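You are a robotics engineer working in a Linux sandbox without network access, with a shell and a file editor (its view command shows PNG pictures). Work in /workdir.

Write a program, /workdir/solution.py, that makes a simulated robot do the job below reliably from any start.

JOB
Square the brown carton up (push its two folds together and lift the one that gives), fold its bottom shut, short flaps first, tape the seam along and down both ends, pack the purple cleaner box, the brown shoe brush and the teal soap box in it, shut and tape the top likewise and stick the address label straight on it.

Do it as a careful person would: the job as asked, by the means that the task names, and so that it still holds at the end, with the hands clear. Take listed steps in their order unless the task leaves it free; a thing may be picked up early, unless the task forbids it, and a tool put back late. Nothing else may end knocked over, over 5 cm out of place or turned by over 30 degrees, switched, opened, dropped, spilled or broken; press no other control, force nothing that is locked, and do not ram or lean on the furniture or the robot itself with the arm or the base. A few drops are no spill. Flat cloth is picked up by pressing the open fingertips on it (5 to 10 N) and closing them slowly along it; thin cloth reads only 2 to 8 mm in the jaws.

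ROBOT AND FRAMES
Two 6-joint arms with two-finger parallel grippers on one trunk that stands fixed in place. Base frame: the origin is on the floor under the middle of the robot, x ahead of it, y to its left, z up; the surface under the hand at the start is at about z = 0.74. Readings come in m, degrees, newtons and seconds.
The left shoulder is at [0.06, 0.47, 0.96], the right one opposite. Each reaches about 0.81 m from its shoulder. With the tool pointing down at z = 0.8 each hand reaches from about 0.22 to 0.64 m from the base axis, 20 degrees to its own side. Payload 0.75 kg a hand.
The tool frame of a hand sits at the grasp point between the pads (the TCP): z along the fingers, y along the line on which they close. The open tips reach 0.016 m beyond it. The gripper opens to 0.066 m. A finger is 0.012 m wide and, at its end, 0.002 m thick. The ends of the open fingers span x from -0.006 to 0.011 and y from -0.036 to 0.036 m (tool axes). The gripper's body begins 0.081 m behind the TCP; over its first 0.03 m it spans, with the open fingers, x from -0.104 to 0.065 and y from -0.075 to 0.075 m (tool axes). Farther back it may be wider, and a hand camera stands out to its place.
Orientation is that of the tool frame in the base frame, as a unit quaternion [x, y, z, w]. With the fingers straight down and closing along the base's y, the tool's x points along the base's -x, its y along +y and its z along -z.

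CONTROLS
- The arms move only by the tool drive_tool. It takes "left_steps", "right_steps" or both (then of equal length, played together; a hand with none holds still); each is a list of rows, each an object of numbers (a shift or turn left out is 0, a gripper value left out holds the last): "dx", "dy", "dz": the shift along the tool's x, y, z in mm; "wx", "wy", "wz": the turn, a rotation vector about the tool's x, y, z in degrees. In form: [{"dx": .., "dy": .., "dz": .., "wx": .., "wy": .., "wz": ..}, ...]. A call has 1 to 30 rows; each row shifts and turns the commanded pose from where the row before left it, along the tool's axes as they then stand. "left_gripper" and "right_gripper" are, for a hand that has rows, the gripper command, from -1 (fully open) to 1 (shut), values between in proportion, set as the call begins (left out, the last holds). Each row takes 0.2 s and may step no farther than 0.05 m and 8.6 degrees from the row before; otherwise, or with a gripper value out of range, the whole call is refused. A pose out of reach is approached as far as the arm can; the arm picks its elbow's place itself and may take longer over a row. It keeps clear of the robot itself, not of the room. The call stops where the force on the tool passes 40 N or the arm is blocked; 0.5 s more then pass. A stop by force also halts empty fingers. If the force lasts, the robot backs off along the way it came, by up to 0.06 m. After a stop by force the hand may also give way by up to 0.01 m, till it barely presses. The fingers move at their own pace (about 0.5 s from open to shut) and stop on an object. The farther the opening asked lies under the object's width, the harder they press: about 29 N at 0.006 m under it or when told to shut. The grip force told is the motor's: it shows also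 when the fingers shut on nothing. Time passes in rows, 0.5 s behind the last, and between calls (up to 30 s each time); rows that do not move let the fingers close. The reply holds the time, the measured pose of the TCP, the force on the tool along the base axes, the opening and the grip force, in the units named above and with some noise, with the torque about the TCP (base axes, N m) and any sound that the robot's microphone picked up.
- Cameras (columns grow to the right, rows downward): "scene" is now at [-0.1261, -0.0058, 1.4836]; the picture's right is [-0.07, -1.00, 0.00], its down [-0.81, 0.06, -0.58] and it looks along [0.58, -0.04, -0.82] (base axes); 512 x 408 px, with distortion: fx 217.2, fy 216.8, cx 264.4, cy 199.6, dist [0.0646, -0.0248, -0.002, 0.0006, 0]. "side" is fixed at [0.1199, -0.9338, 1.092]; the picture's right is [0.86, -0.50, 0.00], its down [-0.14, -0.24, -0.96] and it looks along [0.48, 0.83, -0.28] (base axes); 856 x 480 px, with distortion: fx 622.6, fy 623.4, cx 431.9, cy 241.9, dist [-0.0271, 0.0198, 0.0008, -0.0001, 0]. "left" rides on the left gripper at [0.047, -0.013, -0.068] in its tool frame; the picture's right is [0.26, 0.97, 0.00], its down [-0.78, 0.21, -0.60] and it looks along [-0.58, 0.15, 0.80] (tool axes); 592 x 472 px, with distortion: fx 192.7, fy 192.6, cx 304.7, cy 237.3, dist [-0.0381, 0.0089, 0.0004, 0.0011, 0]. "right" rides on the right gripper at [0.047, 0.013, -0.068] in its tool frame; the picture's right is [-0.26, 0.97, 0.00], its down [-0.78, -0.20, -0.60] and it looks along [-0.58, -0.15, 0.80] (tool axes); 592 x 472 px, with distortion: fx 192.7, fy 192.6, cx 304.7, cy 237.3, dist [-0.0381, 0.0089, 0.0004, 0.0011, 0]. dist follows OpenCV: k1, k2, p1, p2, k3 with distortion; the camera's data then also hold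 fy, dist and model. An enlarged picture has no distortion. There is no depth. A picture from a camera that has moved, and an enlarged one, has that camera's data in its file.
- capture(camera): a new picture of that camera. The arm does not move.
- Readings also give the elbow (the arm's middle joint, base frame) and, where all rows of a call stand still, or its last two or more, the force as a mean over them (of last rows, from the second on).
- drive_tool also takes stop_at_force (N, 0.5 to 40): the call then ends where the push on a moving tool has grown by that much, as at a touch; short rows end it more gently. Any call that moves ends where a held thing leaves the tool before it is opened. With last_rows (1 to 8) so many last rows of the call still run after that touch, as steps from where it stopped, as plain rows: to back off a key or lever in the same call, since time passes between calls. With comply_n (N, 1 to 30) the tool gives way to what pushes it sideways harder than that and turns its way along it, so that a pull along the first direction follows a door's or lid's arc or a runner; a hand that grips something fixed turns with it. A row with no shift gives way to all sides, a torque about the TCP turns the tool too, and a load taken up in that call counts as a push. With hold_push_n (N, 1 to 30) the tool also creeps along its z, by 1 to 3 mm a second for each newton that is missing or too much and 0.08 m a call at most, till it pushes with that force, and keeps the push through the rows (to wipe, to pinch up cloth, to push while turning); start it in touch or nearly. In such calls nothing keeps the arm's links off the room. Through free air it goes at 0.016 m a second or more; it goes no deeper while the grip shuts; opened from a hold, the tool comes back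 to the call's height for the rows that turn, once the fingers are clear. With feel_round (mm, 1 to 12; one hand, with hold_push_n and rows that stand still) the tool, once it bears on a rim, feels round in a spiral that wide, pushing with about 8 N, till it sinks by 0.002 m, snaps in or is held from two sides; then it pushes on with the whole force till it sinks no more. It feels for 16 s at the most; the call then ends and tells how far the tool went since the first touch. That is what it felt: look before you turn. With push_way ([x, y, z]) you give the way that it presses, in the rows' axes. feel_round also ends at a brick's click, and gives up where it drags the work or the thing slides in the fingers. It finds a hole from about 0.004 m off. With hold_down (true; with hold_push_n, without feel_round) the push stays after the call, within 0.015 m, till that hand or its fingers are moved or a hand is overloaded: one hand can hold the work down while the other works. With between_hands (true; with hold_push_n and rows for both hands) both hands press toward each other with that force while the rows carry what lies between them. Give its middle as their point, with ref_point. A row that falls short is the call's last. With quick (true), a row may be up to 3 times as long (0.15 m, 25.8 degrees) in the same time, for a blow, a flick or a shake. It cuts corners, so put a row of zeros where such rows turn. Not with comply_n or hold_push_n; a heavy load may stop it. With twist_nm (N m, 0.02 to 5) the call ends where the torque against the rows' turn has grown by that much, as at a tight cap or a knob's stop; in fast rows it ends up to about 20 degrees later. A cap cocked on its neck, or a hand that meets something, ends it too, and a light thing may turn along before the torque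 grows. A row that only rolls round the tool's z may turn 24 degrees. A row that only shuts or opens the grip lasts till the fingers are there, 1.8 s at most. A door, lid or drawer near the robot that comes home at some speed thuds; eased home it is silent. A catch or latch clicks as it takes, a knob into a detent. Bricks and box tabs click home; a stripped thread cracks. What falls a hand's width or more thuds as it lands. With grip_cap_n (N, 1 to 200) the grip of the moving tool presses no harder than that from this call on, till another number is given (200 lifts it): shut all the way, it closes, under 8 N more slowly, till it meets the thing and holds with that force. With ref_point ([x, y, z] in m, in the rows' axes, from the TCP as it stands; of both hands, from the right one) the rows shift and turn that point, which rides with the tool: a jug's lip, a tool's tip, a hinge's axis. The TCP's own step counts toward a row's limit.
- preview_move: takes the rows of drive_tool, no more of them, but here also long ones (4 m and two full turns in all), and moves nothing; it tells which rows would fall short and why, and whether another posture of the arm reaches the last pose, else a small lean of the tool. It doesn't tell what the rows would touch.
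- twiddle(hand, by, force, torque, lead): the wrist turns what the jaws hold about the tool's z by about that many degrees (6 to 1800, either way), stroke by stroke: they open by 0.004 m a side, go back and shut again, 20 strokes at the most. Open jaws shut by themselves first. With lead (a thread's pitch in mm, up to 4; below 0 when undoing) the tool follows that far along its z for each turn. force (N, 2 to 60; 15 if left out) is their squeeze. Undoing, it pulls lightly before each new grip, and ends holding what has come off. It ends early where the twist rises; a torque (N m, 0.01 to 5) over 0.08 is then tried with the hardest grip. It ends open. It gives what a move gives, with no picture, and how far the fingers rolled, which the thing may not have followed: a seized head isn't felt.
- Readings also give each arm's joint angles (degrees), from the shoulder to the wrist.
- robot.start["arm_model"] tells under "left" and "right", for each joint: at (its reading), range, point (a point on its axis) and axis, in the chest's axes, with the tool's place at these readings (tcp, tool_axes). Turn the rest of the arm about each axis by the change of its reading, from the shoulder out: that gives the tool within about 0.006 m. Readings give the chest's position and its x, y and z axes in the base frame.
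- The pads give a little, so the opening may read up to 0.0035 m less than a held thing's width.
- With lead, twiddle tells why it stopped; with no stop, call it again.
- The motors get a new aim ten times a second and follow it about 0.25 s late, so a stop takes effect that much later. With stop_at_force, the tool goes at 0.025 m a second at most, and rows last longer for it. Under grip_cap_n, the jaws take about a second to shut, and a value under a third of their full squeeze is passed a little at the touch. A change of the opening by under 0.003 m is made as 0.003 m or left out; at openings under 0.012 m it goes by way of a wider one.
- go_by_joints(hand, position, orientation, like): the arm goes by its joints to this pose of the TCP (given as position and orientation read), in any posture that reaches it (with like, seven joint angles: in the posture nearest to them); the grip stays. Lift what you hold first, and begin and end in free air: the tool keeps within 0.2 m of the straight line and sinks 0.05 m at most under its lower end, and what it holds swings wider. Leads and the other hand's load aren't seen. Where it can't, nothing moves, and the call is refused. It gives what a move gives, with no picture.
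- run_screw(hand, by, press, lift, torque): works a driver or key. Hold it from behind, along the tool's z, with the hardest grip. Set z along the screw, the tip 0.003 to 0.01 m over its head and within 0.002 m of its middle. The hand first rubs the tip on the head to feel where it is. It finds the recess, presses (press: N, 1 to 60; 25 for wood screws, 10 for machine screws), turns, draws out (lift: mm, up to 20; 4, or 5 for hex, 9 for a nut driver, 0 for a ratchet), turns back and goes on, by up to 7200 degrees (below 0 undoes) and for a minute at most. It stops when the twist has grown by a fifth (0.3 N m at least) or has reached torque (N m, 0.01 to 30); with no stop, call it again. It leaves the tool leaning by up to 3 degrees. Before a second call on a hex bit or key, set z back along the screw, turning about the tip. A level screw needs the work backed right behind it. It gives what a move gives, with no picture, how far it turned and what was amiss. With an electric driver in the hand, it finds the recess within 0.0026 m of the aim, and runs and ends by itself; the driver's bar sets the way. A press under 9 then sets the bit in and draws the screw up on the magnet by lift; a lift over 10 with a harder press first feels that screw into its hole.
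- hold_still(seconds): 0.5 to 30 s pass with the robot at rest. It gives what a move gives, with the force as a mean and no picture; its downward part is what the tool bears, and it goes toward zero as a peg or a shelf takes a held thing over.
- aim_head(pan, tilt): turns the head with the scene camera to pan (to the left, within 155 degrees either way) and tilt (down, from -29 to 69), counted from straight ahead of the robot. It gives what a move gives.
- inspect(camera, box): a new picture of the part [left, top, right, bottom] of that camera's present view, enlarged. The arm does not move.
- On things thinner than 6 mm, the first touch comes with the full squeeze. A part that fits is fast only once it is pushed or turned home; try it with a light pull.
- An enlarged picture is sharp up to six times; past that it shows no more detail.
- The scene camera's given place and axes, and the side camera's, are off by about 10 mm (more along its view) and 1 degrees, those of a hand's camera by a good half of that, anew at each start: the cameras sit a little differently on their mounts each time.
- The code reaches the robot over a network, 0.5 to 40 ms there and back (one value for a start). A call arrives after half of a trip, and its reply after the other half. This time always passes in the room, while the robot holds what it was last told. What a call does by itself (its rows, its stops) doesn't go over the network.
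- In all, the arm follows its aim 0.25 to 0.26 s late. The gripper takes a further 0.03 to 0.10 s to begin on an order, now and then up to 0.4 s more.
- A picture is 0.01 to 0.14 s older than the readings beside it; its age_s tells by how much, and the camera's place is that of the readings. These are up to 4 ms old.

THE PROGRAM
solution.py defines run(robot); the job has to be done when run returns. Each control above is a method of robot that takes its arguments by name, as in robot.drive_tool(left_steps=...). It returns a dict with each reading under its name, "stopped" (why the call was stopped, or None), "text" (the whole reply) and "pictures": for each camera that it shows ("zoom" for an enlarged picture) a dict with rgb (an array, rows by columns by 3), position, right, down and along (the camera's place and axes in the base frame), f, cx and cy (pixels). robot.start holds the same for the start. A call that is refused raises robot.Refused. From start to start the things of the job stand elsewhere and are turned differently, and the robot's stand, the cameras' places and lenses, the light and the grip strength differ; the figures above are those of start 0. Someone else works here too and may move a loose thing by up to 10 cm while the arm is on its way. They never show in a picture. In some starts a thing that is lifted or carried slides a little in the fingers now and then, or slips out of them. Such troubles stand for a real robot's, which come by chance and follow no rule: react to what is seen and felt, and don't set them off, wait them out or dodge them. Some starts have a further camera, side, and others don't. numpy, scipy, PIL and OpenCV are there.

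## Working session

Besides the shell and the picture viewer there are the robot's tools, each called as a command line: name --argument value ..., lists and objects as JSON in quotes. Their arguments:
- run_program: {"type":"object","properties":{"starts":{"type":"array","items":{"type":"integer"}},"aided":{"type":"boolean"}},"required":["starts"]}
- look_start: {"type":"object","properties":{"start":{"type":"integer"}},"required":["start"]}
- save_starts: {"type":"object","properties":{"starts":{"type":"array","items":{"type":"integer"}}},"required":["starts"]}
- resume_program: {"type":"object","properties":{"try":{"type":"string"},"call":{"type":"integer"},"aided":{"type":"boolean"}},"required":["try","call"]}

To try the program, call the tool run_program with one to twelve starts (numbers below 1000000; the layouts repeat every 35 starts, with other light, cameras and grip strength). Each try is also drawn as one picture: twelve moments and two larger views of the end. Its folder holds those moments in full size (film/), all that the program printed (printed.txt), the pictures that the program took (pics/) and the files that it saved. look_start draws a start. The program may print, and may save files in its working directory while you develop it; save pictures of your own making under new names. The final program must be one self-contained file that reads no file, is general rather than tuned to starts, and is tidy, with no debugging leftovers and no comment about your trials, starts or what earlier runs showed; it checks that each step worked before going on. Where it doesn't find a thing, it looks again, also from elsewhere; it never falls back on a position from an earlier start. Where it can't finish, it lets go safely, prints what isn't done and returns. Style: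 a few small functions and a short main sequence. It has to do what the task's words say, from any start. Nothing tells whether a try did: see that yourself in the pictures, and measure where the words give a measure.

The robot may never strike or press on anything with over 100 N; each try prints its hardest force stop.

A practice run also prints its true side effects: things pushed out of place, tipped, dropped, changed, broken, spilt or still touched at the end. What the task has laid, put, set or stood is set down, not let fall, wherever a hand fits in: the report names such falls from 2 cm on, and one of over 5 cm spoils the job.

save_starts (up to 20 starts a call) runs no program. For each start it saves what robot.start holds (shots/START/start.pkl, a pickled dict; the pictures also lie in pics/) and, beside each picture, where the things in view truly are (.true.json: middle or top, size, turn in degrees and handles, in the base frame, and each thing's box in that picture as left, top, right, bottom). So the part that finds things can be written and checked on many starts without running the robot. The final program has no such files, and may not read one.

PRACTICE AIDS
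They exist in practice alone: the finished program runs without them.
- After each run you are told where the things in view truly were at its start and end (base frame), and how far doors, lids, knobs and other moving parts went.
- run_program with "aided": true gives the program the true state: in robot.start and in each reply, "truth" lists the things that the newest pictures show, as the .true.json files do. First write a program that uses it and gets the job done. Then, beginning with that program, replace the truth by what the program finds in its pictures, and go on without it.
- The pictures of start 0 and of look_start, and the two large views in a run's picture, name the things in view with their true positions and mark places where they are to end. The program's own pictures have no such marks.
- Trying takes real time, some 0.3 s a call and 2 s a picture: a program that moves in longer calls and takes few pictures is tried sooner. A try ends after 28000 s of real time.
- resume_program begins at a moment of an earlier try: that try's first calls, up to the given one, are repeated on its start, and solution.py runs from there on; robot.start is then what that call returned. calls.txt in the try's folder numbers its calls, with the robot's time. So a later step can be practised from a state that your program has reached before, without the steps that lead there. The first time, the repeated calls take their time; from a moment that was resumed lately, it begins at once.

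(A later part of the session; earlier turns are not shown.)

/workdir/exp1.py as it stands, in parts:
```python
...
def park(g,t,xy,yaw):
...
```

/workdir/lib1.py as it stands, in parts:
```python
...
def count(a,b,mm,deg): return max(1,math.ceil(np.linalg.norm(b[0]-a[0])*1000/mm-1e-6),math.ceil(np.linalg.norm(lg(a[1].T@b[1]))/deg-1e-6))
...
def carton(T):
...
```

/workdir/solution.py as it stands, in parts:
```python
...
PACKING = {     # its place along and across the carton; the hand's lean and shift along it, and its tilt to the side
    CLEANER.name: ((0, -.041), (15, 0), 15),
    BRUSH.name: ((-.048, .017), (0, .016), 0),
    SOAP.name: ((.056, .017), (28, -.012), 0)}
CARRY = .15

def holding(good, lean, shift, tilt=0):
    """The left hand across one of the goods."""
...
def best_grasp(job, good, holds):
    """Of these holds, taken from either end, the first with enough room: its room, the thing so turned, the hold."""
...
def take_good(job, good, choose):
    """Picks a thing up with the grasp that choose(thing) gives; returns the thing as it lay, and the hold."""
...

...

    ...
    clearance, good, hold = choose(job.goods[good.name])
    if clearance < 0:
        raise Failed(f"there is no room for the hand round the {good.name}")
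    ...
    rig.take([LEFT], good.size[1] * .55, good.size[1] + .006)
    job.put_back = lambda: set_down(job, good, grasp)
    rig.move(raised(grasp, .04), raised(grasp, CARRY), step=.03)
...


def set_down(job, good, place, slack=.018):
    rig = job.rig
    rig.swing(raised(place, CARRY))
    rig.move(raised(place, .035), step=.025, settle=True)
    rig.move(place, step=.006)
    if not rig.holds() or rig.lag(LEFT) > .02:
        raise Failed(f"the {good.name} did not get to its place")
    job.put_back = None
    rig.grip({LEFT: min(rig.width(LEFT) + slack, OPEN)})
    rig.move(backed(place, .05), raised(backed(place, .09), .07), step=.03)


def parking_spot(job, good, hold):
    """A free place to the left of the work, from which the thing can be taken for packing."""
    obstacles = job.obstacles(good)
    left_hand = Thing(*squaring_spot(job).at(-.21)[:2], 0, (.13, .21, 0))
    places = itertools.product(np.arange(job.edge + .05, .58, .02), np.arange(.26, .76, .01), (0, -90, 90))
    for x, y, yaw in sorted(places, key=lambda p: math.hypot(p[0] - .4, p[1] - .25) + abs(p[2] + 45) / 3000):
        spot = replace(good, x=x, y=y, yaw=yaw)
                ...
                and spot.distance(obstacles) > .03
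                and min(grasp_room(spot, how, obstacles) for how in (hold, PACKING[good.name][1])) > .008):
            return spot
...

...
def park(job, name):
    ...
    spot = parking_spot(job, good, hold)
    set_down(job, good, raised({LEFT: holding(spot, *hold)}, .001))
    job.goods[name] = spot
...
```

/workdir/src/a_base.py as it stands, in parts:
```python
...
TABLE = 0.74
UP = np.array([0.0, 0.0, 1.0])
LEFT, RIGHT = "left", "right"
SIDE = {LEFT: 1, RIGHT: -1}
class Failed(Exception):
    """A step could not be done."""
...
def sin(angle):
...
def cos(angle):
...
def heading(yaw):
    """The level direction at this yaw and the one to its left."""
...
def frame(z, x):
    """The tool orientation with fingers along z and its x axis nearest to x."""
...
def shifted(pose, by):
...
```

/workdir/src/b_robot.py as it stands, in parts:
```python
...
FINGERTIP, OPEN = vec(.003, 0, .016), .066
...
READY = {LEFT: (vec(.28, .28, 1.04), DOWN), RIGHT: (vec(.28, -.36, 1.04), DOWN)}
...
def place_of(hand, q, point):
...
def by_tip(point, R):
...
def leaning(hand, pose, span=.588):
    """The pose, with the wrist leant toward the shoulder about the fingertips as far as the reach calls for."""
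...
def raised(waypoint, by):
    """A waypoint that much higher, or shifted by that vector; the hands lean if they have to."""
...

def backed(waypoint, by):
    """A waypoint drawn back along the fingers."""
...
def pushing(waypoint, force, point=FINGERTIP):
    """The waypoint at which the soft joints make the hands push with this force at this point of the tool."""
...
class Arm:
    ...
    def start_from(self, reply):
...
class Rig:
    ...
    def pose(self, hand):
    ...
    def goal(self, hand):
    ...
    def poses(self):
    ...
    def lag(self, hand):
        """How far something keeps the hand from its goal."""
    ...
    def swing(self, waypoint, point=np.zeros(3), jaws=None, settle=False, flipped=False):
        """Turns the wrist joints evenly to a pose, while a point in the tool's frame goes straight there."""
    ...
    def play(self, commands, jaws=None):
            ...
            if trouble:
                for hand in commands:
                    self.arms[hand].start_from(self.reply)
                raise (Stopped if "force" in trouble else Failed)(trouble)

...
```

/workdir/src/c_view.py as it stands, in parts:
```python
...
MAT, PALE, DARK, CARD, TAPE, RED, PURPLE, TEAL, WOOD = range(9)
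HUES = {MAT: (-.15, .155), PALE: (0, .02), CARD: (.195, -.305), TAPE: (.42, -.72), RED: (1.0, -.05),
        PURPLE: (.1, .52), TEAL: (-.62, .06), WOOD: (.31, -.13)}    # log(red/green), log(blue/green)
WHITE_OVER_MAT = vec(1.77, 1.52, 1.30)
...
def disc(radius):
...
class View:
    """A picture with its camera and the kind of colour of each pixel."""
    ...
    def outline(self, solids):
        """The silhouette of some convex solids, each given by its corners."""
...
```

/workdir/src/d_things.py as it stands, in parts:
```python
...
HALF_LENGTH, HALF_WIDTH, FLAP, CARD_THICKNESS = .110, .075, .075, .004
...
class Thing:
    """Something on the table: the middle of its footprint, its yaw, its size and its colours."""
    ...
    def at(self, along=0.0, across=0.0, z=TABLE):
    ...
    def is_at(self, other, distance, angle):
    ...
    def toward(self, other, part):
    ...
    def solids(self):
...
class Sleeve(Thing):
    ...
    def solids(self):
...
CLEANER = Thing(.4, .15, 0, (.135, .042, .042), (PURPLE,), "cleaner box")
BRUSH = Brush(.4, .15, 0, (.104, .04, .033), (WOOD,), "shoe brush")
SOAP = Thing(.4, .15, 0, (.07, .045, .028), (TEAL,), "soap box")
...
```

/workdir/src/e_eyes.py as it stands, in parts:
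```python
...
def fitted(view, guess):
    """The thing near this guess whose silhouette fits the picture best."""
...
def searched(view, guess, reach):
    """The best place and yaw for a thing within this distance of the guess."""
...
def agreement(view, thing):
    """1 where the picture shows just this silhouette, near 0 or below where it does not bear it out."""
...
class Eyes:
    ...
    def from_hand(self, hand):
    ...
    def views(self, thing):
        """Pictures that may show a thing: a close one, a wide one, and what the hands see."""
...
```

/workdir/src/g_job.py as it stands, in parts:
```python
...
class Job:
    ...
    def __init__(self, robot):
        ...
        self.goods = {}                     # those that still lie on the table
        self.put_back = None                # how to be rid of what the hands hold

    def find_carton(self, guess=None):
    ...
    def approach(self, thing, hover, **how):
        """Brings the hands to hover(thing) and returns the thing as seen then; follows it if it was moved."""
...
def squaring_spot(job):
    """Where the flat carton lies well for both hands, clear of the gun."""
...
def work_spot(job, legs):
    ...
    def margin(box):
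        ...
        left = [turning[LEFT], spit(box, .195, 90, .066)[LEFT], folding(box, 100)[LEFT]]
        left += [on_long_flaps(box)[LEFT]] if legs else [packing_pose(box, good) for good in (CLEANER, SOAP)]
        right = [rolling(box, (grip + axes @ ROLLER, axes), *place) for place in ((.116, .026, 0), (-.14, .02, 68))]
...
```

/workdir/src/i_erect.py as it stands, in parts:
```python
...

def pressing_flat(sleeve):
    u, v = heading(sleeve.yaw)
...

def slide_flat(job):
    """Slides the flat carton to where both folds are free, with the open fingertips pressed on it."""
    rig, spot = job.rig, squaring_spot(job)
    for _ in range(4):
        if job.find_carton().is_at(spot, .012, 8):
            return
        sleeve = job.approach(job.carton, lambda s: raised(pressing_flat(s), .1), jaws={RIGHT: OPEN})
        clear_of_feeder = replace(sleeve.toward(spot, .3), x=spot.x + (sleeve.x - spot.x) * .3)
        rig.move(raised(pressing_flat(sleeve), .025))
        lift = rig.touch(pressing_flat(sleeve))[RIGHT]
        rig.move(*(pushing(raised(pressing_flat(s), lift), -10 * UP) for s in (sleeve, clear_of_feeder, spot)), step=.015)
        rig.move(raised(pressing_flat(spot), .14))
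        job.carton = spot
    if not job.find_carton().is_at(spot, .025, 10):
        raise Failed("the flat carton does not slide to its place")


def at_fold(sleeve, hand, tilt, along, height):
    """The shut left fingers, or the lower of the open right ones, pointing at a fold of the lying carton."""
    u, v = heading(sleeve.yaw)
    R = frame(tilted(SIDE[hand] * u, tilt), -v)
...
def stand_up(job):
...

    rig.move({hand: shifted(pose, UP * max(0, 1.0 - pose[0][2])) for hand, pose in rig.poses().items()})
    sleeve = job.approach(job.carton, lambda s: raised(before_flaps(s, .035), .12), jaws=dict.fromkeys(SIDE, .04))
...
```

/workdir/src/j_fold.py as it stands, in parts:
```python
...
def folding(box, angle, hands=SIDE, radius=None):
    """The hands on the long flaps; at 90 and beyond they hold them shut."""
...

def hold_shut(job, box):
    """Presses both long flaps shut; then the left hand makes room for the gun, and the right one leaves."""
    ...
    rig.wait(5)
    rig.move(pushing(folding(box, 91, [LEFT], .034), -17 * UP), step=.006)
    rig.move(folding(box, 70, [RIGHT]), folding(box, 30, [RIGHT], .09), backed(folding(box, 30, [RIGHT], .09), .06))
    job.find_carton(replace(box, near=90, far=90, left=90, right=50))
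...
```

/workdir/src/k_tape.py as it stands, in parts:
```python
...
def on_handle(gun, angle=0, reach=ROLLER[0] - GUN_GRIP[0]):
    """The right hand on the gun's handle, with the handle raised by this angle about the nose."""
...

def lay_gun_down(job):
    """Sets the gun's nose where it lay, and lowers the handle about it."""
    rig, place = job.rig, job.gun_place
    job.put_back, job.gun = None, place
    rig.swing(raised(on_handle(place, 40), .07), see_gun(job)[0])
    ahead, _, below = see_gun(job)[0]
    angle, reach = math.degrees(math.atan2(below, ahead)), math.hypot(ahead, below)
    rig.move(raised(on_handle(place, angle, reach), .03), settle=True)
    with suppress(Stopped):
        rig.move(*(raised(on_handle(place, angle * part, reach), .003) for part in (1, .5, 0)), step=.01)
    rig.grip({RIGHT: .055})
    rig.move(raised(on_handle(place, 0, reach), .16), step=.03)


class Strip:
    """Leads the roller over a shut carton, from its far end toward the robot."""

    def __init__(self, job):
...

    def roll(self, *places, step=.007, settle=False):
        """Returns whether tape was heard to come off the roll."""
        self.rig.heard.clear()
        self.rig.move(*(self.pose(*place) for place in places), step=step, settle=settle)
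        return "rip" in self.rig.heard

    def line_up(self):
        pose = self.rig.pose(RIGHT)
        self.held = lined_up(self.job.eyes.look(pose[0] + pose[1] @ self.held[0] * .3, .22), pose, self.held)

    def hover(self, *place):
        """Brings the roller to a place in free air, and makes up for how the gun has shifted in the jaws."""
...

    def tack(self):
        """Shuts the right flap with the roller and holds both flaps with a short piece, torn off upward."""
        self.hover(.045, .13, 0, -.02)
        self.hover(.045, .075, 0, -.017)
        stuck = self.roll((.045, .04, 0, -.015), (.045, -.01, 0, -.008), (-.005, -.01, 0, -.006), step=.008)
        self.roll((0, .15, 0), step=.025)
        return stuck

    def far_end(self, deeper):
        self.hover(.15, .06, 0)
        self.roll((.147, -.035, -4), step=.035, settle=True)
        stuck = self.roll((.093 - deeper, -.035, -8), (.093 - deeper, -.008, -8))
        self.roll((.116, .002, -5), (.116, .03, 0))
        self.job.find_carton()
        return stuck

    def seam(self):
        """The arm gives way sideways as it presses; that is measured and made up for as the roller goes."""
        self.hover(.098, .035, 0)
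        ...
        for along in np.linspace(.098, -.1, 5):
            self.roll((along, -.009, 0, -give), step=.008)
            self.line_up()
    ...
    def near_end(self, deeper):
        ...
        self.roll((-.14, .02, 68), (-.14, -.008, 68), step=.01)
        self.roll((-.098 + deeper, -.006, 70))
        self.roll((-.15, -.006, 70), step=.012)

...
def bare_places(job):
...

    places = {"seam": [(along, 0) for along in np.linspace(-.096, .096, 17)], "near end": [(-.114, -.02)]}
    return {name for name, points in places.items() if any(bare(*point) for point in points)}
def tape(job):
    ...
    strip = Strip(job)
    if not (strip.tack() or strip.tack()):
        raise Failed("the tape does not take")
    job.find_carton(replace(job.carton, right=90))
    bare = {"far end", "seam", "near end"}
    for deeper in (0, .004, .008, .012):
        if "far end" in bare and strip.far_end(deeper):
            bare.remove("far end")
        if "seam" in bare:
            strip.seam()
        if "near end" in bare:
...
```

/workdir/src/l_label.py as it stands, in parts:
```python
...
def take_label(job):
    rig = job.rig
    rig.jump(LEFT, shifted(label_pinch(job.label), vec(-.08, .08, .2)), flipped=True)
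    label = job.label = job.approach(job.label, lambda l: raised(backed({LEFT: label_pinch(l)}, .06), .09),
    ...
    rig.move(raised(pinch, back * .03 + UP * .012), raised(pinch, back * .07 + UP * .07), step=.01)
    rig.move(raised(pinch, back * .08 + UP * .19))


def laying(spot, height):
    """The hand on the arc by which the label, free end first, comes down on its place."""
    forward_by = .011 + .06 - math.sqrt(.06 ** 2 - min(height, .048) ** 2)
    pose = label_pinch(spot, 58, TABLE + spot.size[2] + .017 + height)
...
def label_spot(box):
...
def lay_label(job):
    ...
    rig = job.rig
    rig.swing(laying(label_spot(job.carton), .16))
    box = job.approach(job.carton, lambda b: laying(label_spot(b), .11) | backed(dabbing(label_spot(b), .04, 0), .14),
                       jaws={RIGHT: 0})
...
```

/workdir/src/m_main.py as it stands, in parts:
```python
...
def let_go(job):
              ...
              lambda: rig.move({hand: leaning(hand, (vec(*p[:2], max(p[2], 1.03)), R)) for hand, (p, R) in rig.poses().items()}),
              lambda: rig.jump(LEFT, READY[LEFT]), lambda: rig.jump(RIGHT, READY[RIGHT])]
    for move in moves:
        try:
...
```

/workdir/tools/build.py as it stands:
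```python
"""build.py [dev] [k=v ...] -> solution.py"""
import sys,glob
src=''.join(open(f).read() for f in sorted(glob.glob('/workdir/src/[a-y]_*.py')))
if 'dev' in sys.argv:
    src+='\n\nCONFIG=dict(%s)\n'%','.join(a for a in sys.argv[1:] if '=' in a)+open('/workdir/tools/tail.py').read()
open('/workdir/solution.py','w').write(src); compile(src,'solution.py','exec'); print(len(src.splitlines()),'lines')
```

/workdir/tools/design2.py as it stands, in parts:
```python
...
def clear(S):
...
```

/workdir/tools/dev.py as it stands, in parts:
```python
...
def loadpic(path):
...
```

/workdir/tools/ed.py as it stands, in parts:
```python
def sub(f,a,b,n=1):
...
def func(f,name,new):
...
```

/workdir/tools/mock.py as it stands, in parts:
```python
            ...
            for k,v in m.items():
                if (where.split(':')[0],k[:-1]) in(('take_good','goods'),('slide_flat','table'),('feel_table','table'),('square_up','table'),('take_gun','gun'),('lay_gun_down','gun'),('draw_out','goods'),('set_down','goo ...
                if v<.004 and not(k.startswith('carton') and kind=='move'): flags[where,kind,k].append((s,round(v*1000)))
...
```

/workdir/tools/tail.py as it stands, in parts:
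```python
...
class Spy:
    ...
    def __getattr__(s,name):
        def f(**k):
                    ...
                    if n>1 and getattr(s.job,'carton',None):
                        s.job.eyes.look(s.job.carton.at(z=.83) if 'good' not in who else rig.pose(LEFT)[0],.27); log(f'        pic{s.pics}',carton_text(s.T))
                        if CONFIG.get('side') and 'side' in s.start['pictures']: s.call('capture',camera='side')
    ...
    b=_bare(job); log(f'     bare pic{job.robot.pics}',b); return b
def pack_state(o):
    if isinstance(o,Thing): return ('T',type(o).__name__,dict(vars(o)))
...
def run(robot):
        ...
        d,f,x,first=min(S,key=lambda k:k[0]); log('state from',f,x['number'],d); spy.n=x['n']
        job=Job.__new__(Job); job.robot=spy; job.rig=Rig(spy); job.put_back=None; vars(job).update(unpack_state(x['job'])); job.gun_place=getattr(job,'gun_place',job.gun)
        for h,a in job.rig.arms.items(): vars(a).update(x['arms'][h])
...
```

save_starts --starts '[1020,1021,1022,1023,1024,1025,1026,1027,1028,1029,1030,1031,1032,1033,1034,1035,1036,1037,1038,1039]'

```text
shots/1020: start.pkl, pics/000_scene.true.json, pics/000_right.true.json, pics/000_left.true.json, pics/000_side.true.json
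shots/1021: start.pkl, pics/000_scene.true.json, pics/000_right.true.json, pics/000_left.true.json, pics/000_side.true.json
shots/1022: start.pkl, pics/000_scene.true.json, pics/000_right.true.json, pics/000_left.true.json, pics/000_side.true.json
shots/1023: start.pkl, pics/000_scene.true.json, pics/000_right.true.json, pics/000_left.true.json, pics/000_side.true.json
shots/1024: start.pkl, pics/000_scene.true.json, pics/000_right.true.json, pics/000_left.true.json, pics/000_side.true.json
shots/1025: start.pkl, pics/000_scene.true.json, pics/000_right.true.json, pics/000_left.true.json, pics/000_side.true.json
shots/1026: start.pkl, pics/000_scene.true.json, pics/000_right.true.json, pics/000_left.true.json, pics/000_side.true.json
shots/1027: start.pkl, pics/000_scene.true.json, pics/000_right.true.json, pics/000_left.true.json, pics/000_side.true.json
shots/1028: start.pkl, pics/000_scene.true.json, pics/000_right.true.json, pics/000_left.true.json, pics/000_side.true.json
shots/1029: start.pkl, pics/000_scene.true.json, pics/000_right.true.json, pics/000_left.true.json, pics/000_side.true.json
shots/1030: start.pkl, pics/000_scene.true.json, pics/000_right.true.json, pics/000_left.true.json, pics/000_side.true.json
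shots/1031: start.pkl, pics/000_scene.true.json, pics/000_right.true.json, pics/000_left.true.json, pics/000_side.true.json
shots/1032: start.pkl, pics/000_scene.true.json, pics/000_right.true.json, pics/000_left.true.json, pics/000_side.true.json
shots/1033: start.pkl, pics/000_scene.true.json, pics/000_right.true.json, pics/000_left.true.json, pics/000_side.true.json
shots/1034: start.pkl, pics/000_scene.true.json, pics/000_right.true.json, pics/000_left.true.json, pics/000_side.true.json
shots/1035: start.pkl, pics/000_scene.true.json, pics/000_right.true.json, pics/000_left.true.json, pics/000_side.true.json
shots/1036: start.pkl, pics/000_scene.true.json, pics/000_right.true.json, pics/000_left.true.json, pics/000_side.true.json
shots/1037: start.pkl, pics/000_scene.true.json, pics/000_right.true.json, pics/000_left.true.json, pics/000_side.true.json
shots/1038: start.pkl, pics/000_scene.true.json, pics/000_right.true.json, pics/000_left.true.json, pics/000_side.true.json
shots/1039: start.pkl, pics/000_scene.true.json, pics/000_right.true.json, pics/000_left.true.json, pics/000_side.true.json
```

```bash
cd /workdir/tools; cat > t20.py <<'E'
from dev import *
rows={'p':[],'t':[],'m':[],'c':[]}; pts=[]
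for d in sorted(glob.glob('/workdir/shots/*')):
    pic=loadpic(d+'/pics/000_scene.png'); v=View(pic); T={t['name']:t for t in json.load(open(d+'/pics/000_scene.true.json'))['things']}
    for k,n,sel in(('p','purple cleaner box',lambda h:h[:,1]+h[:,0]),('t','teal soap box',lambda h:-h[:,0])):
        t=T.get(n)
        if not t or 'box' not in t: continue
        l,tp,r,b=t['box']; h=v.hue[tp:b,l:r].reshape(-1,2); L=v.light[tp:b,l:r].ravel()
        ok=(h[:,0]>-.02)&(h[:,1]>.2) if k=='p' else (h[:,0]<-.3)&(h[:,1]<.15)
        if ok.sum()>25: rows[k].append((*np.percentile(h[ok],50,0),np.median(L[ok]),int(d.split('/')[-1]),ok.mean()))
    m=(v.kind==MAT); h=v.hue[m]; rows['m'].append((*np.percentile(h[:,0],(1,99)),*np.percentile(h[:,1],(1,99))))
p=np.array(rows['p']); print(len(p),'purple lowest');print(p[np.argsort(p[:,1])][:6]); print(np.median(p,0))
t=np.array(rows['t']); print(len(t),'teal');print(t[np.argsort(-t[:,0])][:6]); print(np.median(t,0))
m=np.array(rows['m']); print('mat',m.min(0),np.median(m,0),m.max(0))
E
python t20.py
```

```text
75 purple lowest
[[   0.133    0.314    0.502 1027.       0.568]
 [   0.157    0.331    0.452 1037.       0.774]
 [   0.07     0.362    0.648   19.       0.686]
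 [   0.086    0.377    0.691 1025.       0.774]
 [   0.092    0.381    0.627 1005.       0.423]
 [   0.085    0.384    0.572    2.       0.746]]
[   0.087    0.416    0.587 1002.       0.639]
75 teal
[[  -0.389    0.037    0.74  1005.       0.481]
 [  -0.393    0.011    0.455 1027.       0.729]
 [  -0.429   -0.009    0.458 1037.       0.703]
 [  -0.432    0.064    0.726 1004.       0.703]
 [  -0.451    0.054    0.621   11.       0.629]
 [  -0.457    0.05     0.448 1002.       0.446]]
[  -0.501    0.066    0.617 1002.       0.813]
mat [-0.352 -0.075 -0.157  0.154] [-0.323 -0.065 -0.055  0.241] [-0.261  0.008 -0.001  0.422]
```

```bash
cd /workdir/tools; cat > t21.py <<'E'
from dev import *
from multiprocessing import Pool
N={'cleaner box':'purple cleaner box','shoe brush':'brown shoe brush','soap box':'teal soap box'}
def one(a):
    d,new=a
    if new: HUES[PURPLE]=(.07,.36); HUES[TEAL]=(-.46,.05)
    else: HUES[PURPLE]=(.1,.52); HUES[TEAL]=(-.62,.06)
    pic=loadpic(d+'/pics/000_scene.png'); v=View(pic); T={t['name']:t for t in json.load(open(d+'/pics/000_scene.true.json'))['things']}; out=[]
    for g in (CLEANER,SOAP,BRUSH):
        t=T.get(N[g.name])
        if t and 'box' in t:
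            f=searched(v,g,.3); e=np.linalg.norm(f.at()[:2]-t['centre'][:2]); out.append((g.name,int(d.split('/')[-1]),round(e,3),round(float(agreement(v,f)),2)))
    return out
for new in (0,1):
    with Pool(8) as p: R=sum(p.map(one,[(d,new) for d in sorted(glob.glob('/workdir/shots/*'))]),[])
    for n in N: r=[x for x in R if x[0]==n]; print(new,n,len(r),'far',[x[1:] for x in r if x[2]>.05],'weak',sum(x[3]<.45 for x in r))
E
python t21.py 2>&1 | sed 's/np.float64//g'; nproc
```

```text
0 cleaner box 75 far [] weak 22
0 shoe brush 75 far [] weak 6
0 soap box 75 far [(1002, (0.293), 0.2), (1004, (0.28), -0.19), (1005, (0.274), -0.18), (1006, (0.269), -0.31), (1021, (0.282), -0.2), (1026, (0.319), -0.12), (1027, (0.424), -0.05), (1029, (0.308), 0.24), (1034, (0.292), 0.11), (1037, (0.29), -0.13), (14, (0.38), 0.11), (15, (0.304), -0.02), (18, (0.249), -0.32), (19, (0.312), -0.14), (22, (0.299), -0.01), (25, (0.301), -0.2), (28, (0.389), 0.11), (3, (0.387), -0.02), (30, (0.37), 0.34), (31, (0.45), 0.08), (34, (0.308), 0.0), (6, (0.265), -0.15)] weak 48
1 cleaner box 75 far [] weak 1
1 shoe brush 75 far [] weak 5
1 soap box 75 far [(1002, (0.292), 0.11), (1005, (0.213), -0.38), (1021, (0.263), -0.1), (1037, (0.306), 0.05)] weak 8
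2
```

```bash
cd /workdir/tools; cat ed.py; grep -A4 'arm was blocked' ../runs/079_start13/log.txt | grep -v pic | sed -E 's/ +/ /g' | cut -c1-140 | head; grep -A12 'arm was blocked' ../runs/079_start13/log.txt | grep let_go | sed -E 's/ +/ /g' | cut -c1-140; python - <<'E'
import pickle
L=pickle.load(open('/workdir/tools/layouts.pkl','rb')); print(type(L), L[0] if not isinstance(L,dict) else list(L.items())[0])
E
head -40 mock.py
```

```text
def sub(f,a,b,n=1):
    f='/workdir/src/'+f if '/' not in f else f
    import glob; f=glob.glob(f+'*')[0] if not f.endswith('.py') else f
    s=open(f).read(); assert s.count(a)==n,(f,a,s.count(a)); open(f,'w').write(s.replace(a,b))
def func(f,name,new):
    """replaces a top-level def/class (or a method, if name has leading spaces)"""
    import glob,re; f=glob.glob('/workdir/src/'+f+'*')[0]; s=open(f).read(); ind=len(name)-len(name.lstrip()); name=name.strip()
    m=re.search(r'^'+' '*ind+r'(def|class) '+name+r'\b',s,re.M); assert m,name
    e=re.search(r'\n+(?= {0,%d}\S)'%ind,s[m.end():]); end=m.end()+e.start() if e else len(s.rstrip('\n'))
    if new: s=s[:m.start()]+new.strip('\n')+s[end:]
    else: s=s[:m.start()]+s[end:].lstrip('\n')
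    open(f,'w').write(s)
 545 665.7 seam:5 d8 R[ 69 -31 5] w27 F2 stopped in row 3 (right hand): the arm was blocked
!! seal_top: stopped in row 3 (right hand): the arm was blocked; the commanded pose is now th
 gun cap6 sag15 skew-15 roller[ 0.193 -0.022 0.046] [ 0 -4 5]
 548 672.6 lay_gun_down:4 d30 R[ 74 -3 -150] w22 F16 heard: snap 
 550 676.2 lay_gun_down:4 d15 R[ -3 4 -16] w22 F13 
<class 'dict'> (0, {'edge': 0.23, 'card': ('Sleeve', {'x': 0.517, 'y': -0.204, 'yaw': -77.0, 'size': (0, 0, 0), 'colours': (3,), 'name': 'carton', 'shear': 2.0}), 'cleaner box': ('Thing', {'x': 0.281, 'y': -0.059, 'yaw': -85.0, 'size': (0.135, 0.042, 0.042), 'colours': (6,), 'name': 'cleaner box'}), 'soap box': ('Thing', {'x': 0.4, 'y': -0.028, 'yaw': -51.0, 'size': (0.07, 0.045, 0.028), 'colours': (7,), 'name': 'soap box'}), 'shoe brush': ('Brush', {'x': 0.365, 'y': 0.099, 'yaw': -15.0, 'size': (0.104, 0.04, 0.033), 'colours': (8,), 'name': 'shoe brush'}), 'label': ('Label', {'x': 0.6, 'y': 0.016, 'yaw': 1.0, 'size': (0.09, 0.06, 0.075), 'colours': (1,), 'name': 'label'}), 'gun': ('Gun', {'x': 0.474, 'y': -0.584, 'yaw': 11.0, 'size': (0, 0, 0), 'colours': (4, 5), 'name': 'tape gun'}), 'y0': -1})
from dev import *
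import dev,inspect,collections
L=pickle.load(open('layouts.pkl','rb'))
def layout(s):
    o={k:(getattr(dev,v[0])(**v[1]) if isinstance(v,tuple) else v) for k,v in L[s].items()}
    if o['label'].x-.045-o['edge']<.235 or s in(5,7): o['edge']-=.05
    if s==5: o['gun']=Gun(.424,-.369,-7)
    if o['y0']<0 or s==21: o['y0']=min(.3,max(.1,o['gun'].y+.68))
    return o
def surf(solids):
    out=[]
    for c in solids:
        o,a,b,d=c[0],c[4]-c[0],c[2]-c[0],c[1]-c[0]
        g=cuboid(*[np.linspace(0,1,2+int(np.linalg.norm(e)/.012)) for e in(a,b,d)]); out.append(o+g@np.array([a,b,d]))
    return np.vstack(out)
def handpts(w): return np.vstack([cuboid((-.004,.009),(-w/2-.002,w/2+.002),(.016,)),cuboid((-.024,.028),(-w/2-.025,w/2+.025),(-.039,)),cuboid((-.03,0,.03),np.linspace(-.075,.075,5),(-.081,-.11)),cuboid((-.11,-.07,.062),(-.025,.025),(-.072,-.145)),cuboid((-.025,.025),(-.025,.025),(-.17,-.2,-.23))])
GUNP=np.vstack([np.vstack(np.linspace(HANDLE[:4],HANDLE[4:],8)),ROLL[::2],NOSE[::4],cuboid((.128,),(-.023,),(-.025,.025))])
class MRig(Rig):
    def __init__(s,o):
        s.o=o; s.heard=[]; s.t=0; s.w={LEFT:OPEN,RIGHT:OPEN}; s.log=[]; s.gun=None
        s.arms={h:Arm(h,{f'{h}_joint angles':np.insert(inverse(h,REST[h]),2,0)}) for h in SIDE}
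    def joints(s,h): return s.arms[h].joints
    def width(s,h): return s.w[h]
    def touch(s,w): s.move(w); s.t+=4; return {h:0 for h in w}
    def holds(s): return True
    def wait(s,t): s.t+=t
    def grip(s,w):
        s.t+=1.1; s.w.update(w)
        if RIGHT in w and w[RIGHT]>0: s.gun=None
    def take(s,hands,a,b):
        s.grip({h:(a+b)/2+.004*(b>.02) for h in hands})
        if a==.016: s.gun=gun_in_tool(SAG,0,.004,0,.006)
    def jump(s,h,p,flipped=False): s.arms[h].joints=inverse(h,p,flipped=flipped); s.t+=3
    def follow(s,paths,jaws,settle):
        s.w.update(jaws or {}); n=max(map(len,paths.values())); s.t+=.2*n+.5+.7*settle; s.heard.append('rip'); job=s.job
        fr=[f for f in inspect.stack(0)[1:9]]; kind=fr[0].function; where=[f'{f.function}:{f.lineno}' for f in fr[1:] if f.function not in('approach','roll','hover','swing','attempt','<module>','att')][:1]
        o=s.o; P={}
        if job.carton: P['carton']=surf(job.carton.solids())
        P['feeder']=o['label'].with_feeder() if 'label' not in where[0] else Thing(*o['label'].at(.038)[:2],o['label'].yaw,(.118,.12,.075)).points(); P['leaflet']=cuboid((0,),np.arange(-.45,.05,.02)+o['y0']-.2,np.arange(0,.27,.02)); P['leaflet']=P['leaflet']+vec(o['edge']+.44,0,TABLE)+np.outer(P['leaflet'][:,2],(.3,0,0))
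        if s.gun is None and job.gun: P['gun']=job.gun.points()
```

```bash
cd /workdir/tools; grep -h -o 'the force on the tool passed its limit.*' ../runs/081_start6/printed.txt | head -1; cat > e1.py <<'E'
from ed import *
sub('c_',"PURPLE: (.1, .52), TEAL: (-.62, .06)","PURPLE: (.07, .36), TEAL: (-.46, .05)")
sub('b_','''                for hand in commands:
                    self.arms[hand].start_from(self.reply)
                raise (Stopped if "force" in trouble else Failed)(trouble)''','''                stopped = "force" in trouble or "blocked" in trouble
                for hand in SIDE if stopped else commands:
                    self.arms[hand].start_from(self.reply)
                raise (Stopped if stopped else Failed)(trouble)''')
# ---- sliding
func('i_','pressing_flat','''
def pressing_flat(sleeve, hands):
    """Fingertips on the flat carton: the right ones on its middle, or those of each hand near a fold."""
    places = {LEFT: (-.08, 210), RIGHT: (.17, 270)} if LEFT in hands else {RIGHT: (.085, 270)}
    return {hand: leaning(hand, by_tip(sleeve.at(along, 0, TABLE + .013), frame(-UP, heading(sleeve.yaw + roll)[0])))
            for hand, (along, roll) in places.items()}
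''')
func('i_','slide_flat','''
def slide_flat(job):
    """Slides the flat carton to where both folds are free; it takes both hands to turn it."""
    rig, spot = job.rig, squaring_spot(job)
    for _ in range(5):
        if job.find_carton().is_at(spot, .012, 7):
            return
        upright = all(-pressing_flat(s, SIDE)[LEFT][1][2, 2] > cos(19) for s in (job.carton, spot))
        jaws = {LEFT: 0, RIGHT: OPEN} if upright and abs(job.carton.yaw - spot.yaw) > 5 else {RIGHT: OPEN}
        sleeve = job.approach(job.carton, lambda s: raised(pressing_flat(s, jaws), .1), jaws=jaws)
        clear_of_feeder = replace(sleeve.toward(spot, .3), x=spot.x + (sleeve.x - spot.x) * .3)
        rig.move(raised(pressing_flat(sleeve, jaws), .025))
        lift = rig.touch(pressing_flat(sleeve, jaws))
        rig.move(*(pushing({hand: shifted(pose, UP * lift[hand]) for hand, pose in pressing_flat(s, jaws).items()},
                           -10 * UP) for s in (sleeve, clear_of_feeder, spot)), step=.015)
        rig.move(raised(pressing_flat(spot, jaws), .14))
        job.carton = spot
    if not job.find_carton().is_at(spot, .025, 10):
        raise Failed("the flat carton does not slide to its place")
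''')
# ---- goods
sub('h_','if clearance < 0:','if clearance < -.004:')
func('h_','set_down','''
def set_down(job, good, place, slack=.018):
    rig = job.rig
    rig.move(raised(place, .035), step=.025, settle=True)
    rig.move(place, step=.006)
    if not rig.holds() or rig.lag(LEFT) > .02:
        raise Failed(f"the {good.name} did not get to its place")
    job.put_back = None
    rig.grip({LEFT: min(rig.width(LEFT) + slack, OPEN)})
    rig.move(backed(place, .05), raised(backed(place, .09), .09), step=.03)


def carry_to(job, good, place):
    hand = {LEFT: job.rig.pose(LEFT)}
    job.rig.move(raised(hand, max(0, place[LEFT][0][2] + CARRY - hand[LEFT][0][2])))
    job.rig.swing(raised(place, CARRY))
    set_down(job, good, place)
''')
sub('h_','job.put_back = lambda: set_down(job, good, grasp)','job.put_back = lambda: carry_to(job, good, grasp)')
sub('h_','set_down(job, good, raised({LEFT: holding(spot, *hold)}, .001))','carry_to(job, good, raised({LEFT: holding(spot, *hold)}, .001))')
sub('h_','CARRY = .15','CARRY, OVER_FLAPS = .15, .19')
func('h_','pack','''
def shows_inside(job, good):
    """Whether the left hand's camera, from over the carton, sees this thing's colour on the carton's floor."""
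    box = job.carton
    view, floor = job.eyes.from_hand(LEFT), Thing(box.x, box.y, box.yaw, (2 * HALF_LENGTH, 2 * HALF_WIDTH, .04))
    coloured = cv2.morphologyEx(np.isin(view.kind, good.colours).astype(np.uint8), cv2.MORPH_OPEN, disc(2))
    return (coloured * view.outline(floor.solids())).sum() > .3 * view.outline(in_carton(box, good).solids()).sum()


def pack(job, name):
    rig, good, hold = job.rig, job.goods[name], PACKING[name][1]

    def over(box):
        return raised({LEFT: packing_pose(box, good)}, OVER_FLAPS)

    if job.lifted == name:                  # it may have slipped out over the carton
        job.approach(job.carton, over, jaws={LEFT: OPEN})
    if job.lifted != name or not shows_inside(job, good):
        if best_grasp(job, good, [hold])[0] < -.002:
            park(job, name)
        take_good(job, job.goods[name], lambda thing: best_grasp(job, thing, [hold]))
        job.lifted = name
        rig.move(raised({LEFT: rig.goal(LEFT)}, OVER_FLAPS + .015 - CARRY))
        job.carton = job.approach(job.find_carton(), over)
        set_down(job, good, {LEFT: leaning(LEFT, packing_pose(job.carton, good), .598)}, slack=.009)
        job.find_carton()
        if not shows_inside(job, good):
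            raise Failed(f"the {name} is not in the carton")
    del job.goods[name]
''')
func('h_','packing_pose','''
def in_carton(box, good):
    x, y, _ = box.at(*PACKING[good.name][0])
    return replace(good, x=x, y=y, yaw=box.yaw)


def packing_pose(box, good):
    _, hold, tilt = PACKING[good.name]
    return shifted(holding(in_carton(box, good), *hold, tilt), UP * (.01 + .02 * sin(tilt)))
''')
sub('h_','PACKING[good.name][1])) > .008)','PACKING[good.name][1])) > .012)')
sub('g_','''        self.put_back = None ''','''        self.lifted = None                  # the name of the last one that was taken for packing
        self.put_back = None ''')
# ---- tape
sub('j_','''    rig.move(pushing(folding(box, 91, [LEFT], .034), -17 * UP), step=.006)
''','''    rig.move(holding_down(box), step=.006)
''')
sub('j_','''def hold_shut(job, box):''','''def holding_down(box):
    """The left hand keeping its flap shut, and the carton from sliding."""
    return pushing(folding(box, 91, [LEFT], .034), -17 * UP)


def hold_shut(job, box):''')
func('k_','    roll','''
    def roll(self, *places, step=.007, settle=False):
        """Returns what was heard: a rip for each piece that sticks, a snap as the tape is cut."""
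        self.rig.heard.clear()
        try:
            self.rig.move(*(self.pose(*place) for place in places), step=step, settle=settle)
        except Stopped:                     # a stop also ends the left hand's push
            self.rig.move(holding_down(self.job.carton), step=.01)
        return list(self.rig.heard)
''')
func('k_','    tack','''
    def tack(self):
        """Shuts the right flap with the roller and fixes both flaps with a short piece; a loose one is not cut."""
        self.hover(.06, .13, 0, -.02)
        self.hover(.06, .075, 0, -.018)
        self.roll((.06, .04, 0, -.017), (.06, -.012, 0, -.011), (.03, -.012, 0, -.006), (-.035, -.012, 0, -.005),
                  step=.008)
        return "snap" in self.roll((-.03, .15, 0), step=.025)
''')
func('k_','    far_end','''
    def far_end(self, deeper):
        """Rolls up the end that no camera sees; it takes two pieces."""
        self.hover(.15, .06, 0)
        self.roll((.147, -.04, -4), step=.035, settle=True)
        heard = self.roll((.093 - deeper, -.04, -8)) + self.roll((.093 - deeper, -.006, -8))
        self.roll((.116, .004, -5), (.116, .03, 0))
        self.job.find_carton()
        return heard.count("rip") > 1
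''')
sub('k_','self.roll((along, -.009, 0, -give), step=.008)','self.roll((along, -.011, 0, -give), step=.008)')
sub('k_','''        self.roll((-.098 + deeper, -.006, 70))
        self.roll((-.15, -.006, 70), step=.012)''','''        self.roll((-.098 + deeper, -.006, 70), (-.098 + deeper, -.028, 70))
        self.roll((-.145, -.028, 70), (-.15, -.006, 70), step=.012)''')
sub('k_','''"near end": [(-.114, -.02)]}''','''
              "near end": [(-.114, -.012), (-.114, -.031)]}''')
sub('k_','''17)], \n''','''17)],\n''')
sub('k_','''    if not (strip.tack() or strip.tack()):
        raise Failed("the tape does not take")
    job.find_carton(replace(job.carton, right=90))
    bare = {"far end", "seam", "near end"}
    for deeper in (0, .004, .008, .012):
''','''    bare = {"far end", "seam", "near end"}
    for deeper in (0, .004, .008, .012):
        if "seam" in bare and not any(strip.tack() for _ in range(3)):
            raise Failed("the tape does not take")
        job.find_carton(replace(job.carton, right=90))
''')
func('k_','lay_gun_down','''
def lay_gun_down(job):
    """Sets the gun's nose where it lay, and lowers the handle about it."""
    rig, place, roller = job.rig, job.gun_place, see_gun(job)[0]
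    rise = job.carton.top + .13 - place_of(RIGHT, rig.joints(RIGHT), roller)[2]
    if rise > 0:
        rig.move(raised({RIGHT: rig.pose(RIGHT)}, rise), step=.025)
    rig.swing(raised(on_handle(place, 40), .07), roller)
    ahead, _, below = see_gun(job)[0]
    angle, reach = math.degrees(math.atan2(below, ahead)), math.hypot(ahead, below)
    rig.move(raised(on_handle(place, angle, reach), .03), settle=True)
    with suppress(Stopped):
        rig.move(*(raised(on_handle(place, angle * part, reach), .003) for part in (1, .5, 0)), step=.01)
    job.put_back, job.gun = None, place
    rig.grip({RIGHT: .055})
    rig.move(raised(on_handle(place, 0, reach), .16), step=.03)
''')
# ---- label
sub('l_','''    rig.move(raised(pinch, back * .08 + UP * .19))
''','''    rig.move(raised(pinch, back * .08 + UP * .19))
    rig.swing(laying(label_spot(job.carton), .16))
    view = next(job.eyes.views(label))
    if agreement(view, fitted(view, label)) > .6:
        raise Failed("the label stayed in the feeder")
''')
sub('l_','''    rig.swing(laying(label_spot(job.carton), .16))
    box = job''','''    box = job''')
sub('l_','''    rig.jump(LEFT, shifted(label_pinch''','''    rig.jump(LEFT, READY[LEFT])
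    rig.jump(LEFT, shifted(label_pinch''')
func('m_','let_go','''
def tried(job, move):
    """Whether a move on the way out of trouble succeeded."""
    try:
        move()
    except (Failed, job.robot.Refused) as trouble:
        print(f"While letting go: {trouble}")
        return False
    return True


def let_go(job):
    """Sets down what the hands hold, and takes them out of the way."""
    rig = job.rig
    for _ in range(TRIES):
        if not job.put_back or not rig.holds() or tried(job, job.put_back):
            break
    job.put_back = None
    for move in (lambda: rig.grip({h: min(rig.width(h) + .03, OPEN) * (rig.width(h) > .002) for h in SIDE}),
                 lambda: rig.move(backed(rig.poses(), .04), step=.02),
                 lambda: rig.move(at_least(rig.poses(), 1.03)),
                 lambda: rig.jump(LEFT, READY[LEFT]), lambda: rig.jump(RIGHT, READY[RIGHT])):
        tried(job, move)
''')
sub('b_','''def backed(waypoint, by):''','''def at_least(waypoint, z):
    """A waypoint with the hands that are lower raised to this height."""
    return {hand: leaning(hand, shifted(pose, UP * max(0, z - pose[0][2]))) for hand, pose in waypoint.items()}


def backed(waypoint, by):''')
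sub('i_','rig.move({hand: shifted(pose, UP * max(0, 1.0 - pose[0][2])) for hand, pose in rig.poses().items()})','rig.move(at_least(rig.poses(), 1.0))')
sub('h_','''    hand = {LEFT: job.rig.pose(LEFT)}
    job.rig.move(raised(hand, max(0, place[LEFT][0][2] + CARRY - hand[LEFT][0][2])))
    job.rig.swing(raised(place, CARRY))
''','''    job.rig.move(at_least({LEFT: job.rig.pose(LEFT)}, place[LEFT][0][2] + height))
    job.rig.swing(raised(place, height))
''')
sub('h_','def carry_to(job, good, place):','def carry_to(job, good, place, height):')
sub('h_','carry_to(job, good, grasp)','carry_to(job, good, grasp, OVER_FLAPS + .015)')
sub('h_','.001))\n','.001), CARRY)\n')
sub('/workdir/tools/tail.py',"log(f'        pic{s.pics}',carton_text(s.T))","t=true_roller(s.job) if who.split(':')[0] in('far_end','near_end','tack') else None; log(f'        pic{s.pics}',carton_text(s.T)) if not t else log(f'     roller pic{s.pics} TRUE{np.round(1000*t[0]).astype(int)} {t[1]:.0f} lean{t[2]:.0f}',*re.findall(r'[fb][bt]\\d+',carton_text(s.T)))")
sub('/workdir/tools/tail.py',"def pack_state(o):",'''_inside=shows_inside
def shows_inside(job,good):
    box=job.carton; _fh=job.eyes.from_hand; view=_fh(LEFT); job.eyes.from_hand=lambda h:view; r=_inside(job,good); del job.eyes.from_hand
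    m=view.outline(Thing(box.x,box.y,box.yaw,(.22,.15,.04)).solids())
    log(f'     inside cap{job.robot.hp} {good.name} {r}',*[f"{g.name[:2]}{(cv2.morphologyEx(np.isin(view.kind,g.colours).astype(np.uint8),cv2.MORPH_OPEN,disc(2))*m).sum()/max(1,view.outline(in_carton(box,g).solids()).sum()):.2f}" for g in(CLEANER,BRUSH,SOAP)]); return r
def pack_state(o):''')
sub('/workdir/tools/tail.py',"job.put_back=None; vars(job)","job.put_back=job.lifted=None; vars(job)")
E
PYTHONPATH=. python e1.py && python build.py dev && python fake.py 5 x 2>&1 | tail -8; sed -n 40,200p mock.py
```

```text
the force on the tool passed its limit at 40 N
2034 lines
park: the cleaner box did not get to its place
park: the cleaner box did not get to its place
Not done: clear the work place; square the carton up; stand it on its top flaps; fold the 
        if s.gun is None and job.gun: P['gun']=job.gun.points()
        if job.clutter is not None: P['clutter']=job.clutter
        if job.goods: P['goods']=np.vstack([g.points() for g in job.goods.values()])
        m=collections.defaultdict(lambda:9)
        for i in range(1,n):
            pose={h:forward(h,paths[h][i] if h in paths else s.arms[h].joints) for h in SIDE}; hp={h:handpts(s.w[h])@pose[h][1].T+pose[h][0] for h in SIDE}
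            if s.gun: G=(GUNP@s.gun[1].T+s.gun[0])@pose[RIGHT][1].T+pose[RIGHT][0]
            for h in paths:
                for k,p in P.items(): m[k+h[0]]=min(m[k+h[0]],hand_clearance(pose[h],s.w[h],p))
                on=hp[h][hp[h][:,0]>o['edge']]
                if len(on): m['table'+h[0]]=min(m['table'+h[0]],on[:,2].min()-TABLE)
                x,_,z=pose[h][0]-pose[h][1][:,2]*.12; m['platform'+h[0]]=min(m['platform'+h[0]],math.hypot(max(x-.17,0),max(z-.83,0))-.075)
                m['limit'+h[0]]=min(m['limit'+h[0]],room(paths[h][i])/1000+.001)
                m['step'+h[0]]=min(m['step'+h[0]],.03-np.abs(paths[h][i]-paths[h][i-1]).max()/1000)
                if h==RIGHT and s.gun:
                    for k,p in P.items(): m[k+'G']=min(m[k+'G'],np.sqrt(((G[:,None]-p[None,::2])**2).sum(2).min())-.007)
            m['hands']=min(m['hands'],min(hand_clearance(pose[LEFT],s.w[LEFT],hp[RIGHT]),hand_clearance(pose[RIGHT],s.w[RIGHT],hp[LEFT]))-.012)
            if s.gun: m['gunleft']=min(m['gunleft'],hand_clearance(pose[LEFT],s.w[LEFT],G))
        for h,p in paths.items(): s.arms[h].joints=p[-1]
        s.log.append((where[0],kind,n,dict(m),{h:p[-1] for h,p in paths.items()},s.t))
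class MEyes:
    def find(s,g,reach=.3): return g
class MRobot:
    class Refused(Exception): pass
SAG=30
dev.see_gun=lambda job:(job.rig.gun[0]+job.rig.gun[1]@ROLLER,job.rig.gun[1])
dev.bare_places=lambda job:set(); dev.Strip.line_up=lambda s:None
def att(job,step,*a): return step(job,*a)
dev.attempt=att
def go(s):
    o=layout(s); job=Job.__new__(Job); job.robot=MRobot; job.rig=MRig(o); job.rig.job=job; job.eyes=MEyes(); job.put_back=None
    job.carton=job.gun=job.clutter=None; job.goods={}
    for p in SHOWN: job.rig.swing({h:shown_pose(h,*p) for h in SIDE})
    job.rig.swing(REST)
    job.edge=o['edge']; job.label=o['label']; job.gun=job.gun_place=o['gun']; job.carton=o['card']; job.goods={g.name:o[g.name] for g in(CLEANER,BRUSH,SOAP)}
    job.clutter=np.vstack([cuboid(np.arange(.07,.33,.01)+job.edge,np.arange(.1,.36,.01)+o['y0'],(TABLE+.04,)),cuboid(np.arange(.2,.42,.01)+job.edge,np.arange(.55,.75,.01)+o['y0'],(TABLE+.04,))])
    job.err=None; job.spots=[]; job.times=[]; job.parked=None
    for name,step,*a in STEPS[1:]:
        try: step(job,*a)
        except Failed as e:
            import traceback; job.err=f"{name}: {e} @ "+' '.join(f'{f.name}:{f.lineno}' for f in traceback.extract_tb(e.__traceback__)[1:-1]); break
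        job.times.append(round(job.rig.t))
        if step in(turn_to_work,turn_over): job.spots.append((round(float(job.carton.y),2),job.carton.yaw))
        if step is clear_table: job.parked={k[:4]:(round(g.x,2),round(g.y,2),g.yaw) for k,g in job.goods.items()}
    return job
if __name__=='__main__':
    S=eval(sys.argv[1]) if len(sys.argv)>1 else range(35); flags=collections.defaultdict(list)
    if len(sys.argv)>3: SAG=float(sys.argv[3])
    import multiprocessing as mp
    def work(s):
        job=go(s); return (job.edge,job.label,job.gun,job.err,job.times,job.parked,job.rig.log,job.spots)
    for s,r in zip(S,mp.Pool(2).map(work,S)):
        job=Job.__new__(Job); job.rig=MEyes(); job.edge,job.label,job.gun,job.err,job.times,job.parked,job.rig.log,spots=r; print(s,job.edge,'sq %.2f'%squaring_spot(job).y,spots,job.err or job.times[-1],'drawn' if any('draw_out' in l[0] for l in job.rig.log) else '')
        for where,kind,n,m,q,t in job.rig.log:
            if len(sys.argv)>2 and sys.argv[2] in where: print('   ',where,kind,n,*[np.round(x).astype(int) for x in q.values()],{k:round(v*1000) for k,v in m.items() if v<.012})
            for k,v in m.items():
                if (where.split(':')[0],k[:-1]) in(('take_good','goods'),('slide_flat','table'),('feel_table','table'),('square_up','table'),('take_gun','gun'),('lay_gun_down','gun'),('draw_out','goods'),('set_down','goods')) and kind=='move': continue
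                if v<.004 and not(k.startswith('carton') and kind=='move'): flags[where,kind,k].append((s,round(v*1000)))
    if len(S)==1: print(job.times,job.parked)
    for k,v in flags.items(): print(*k,len(v),sorted(v,key=lambda x:x[1])[:3])
```

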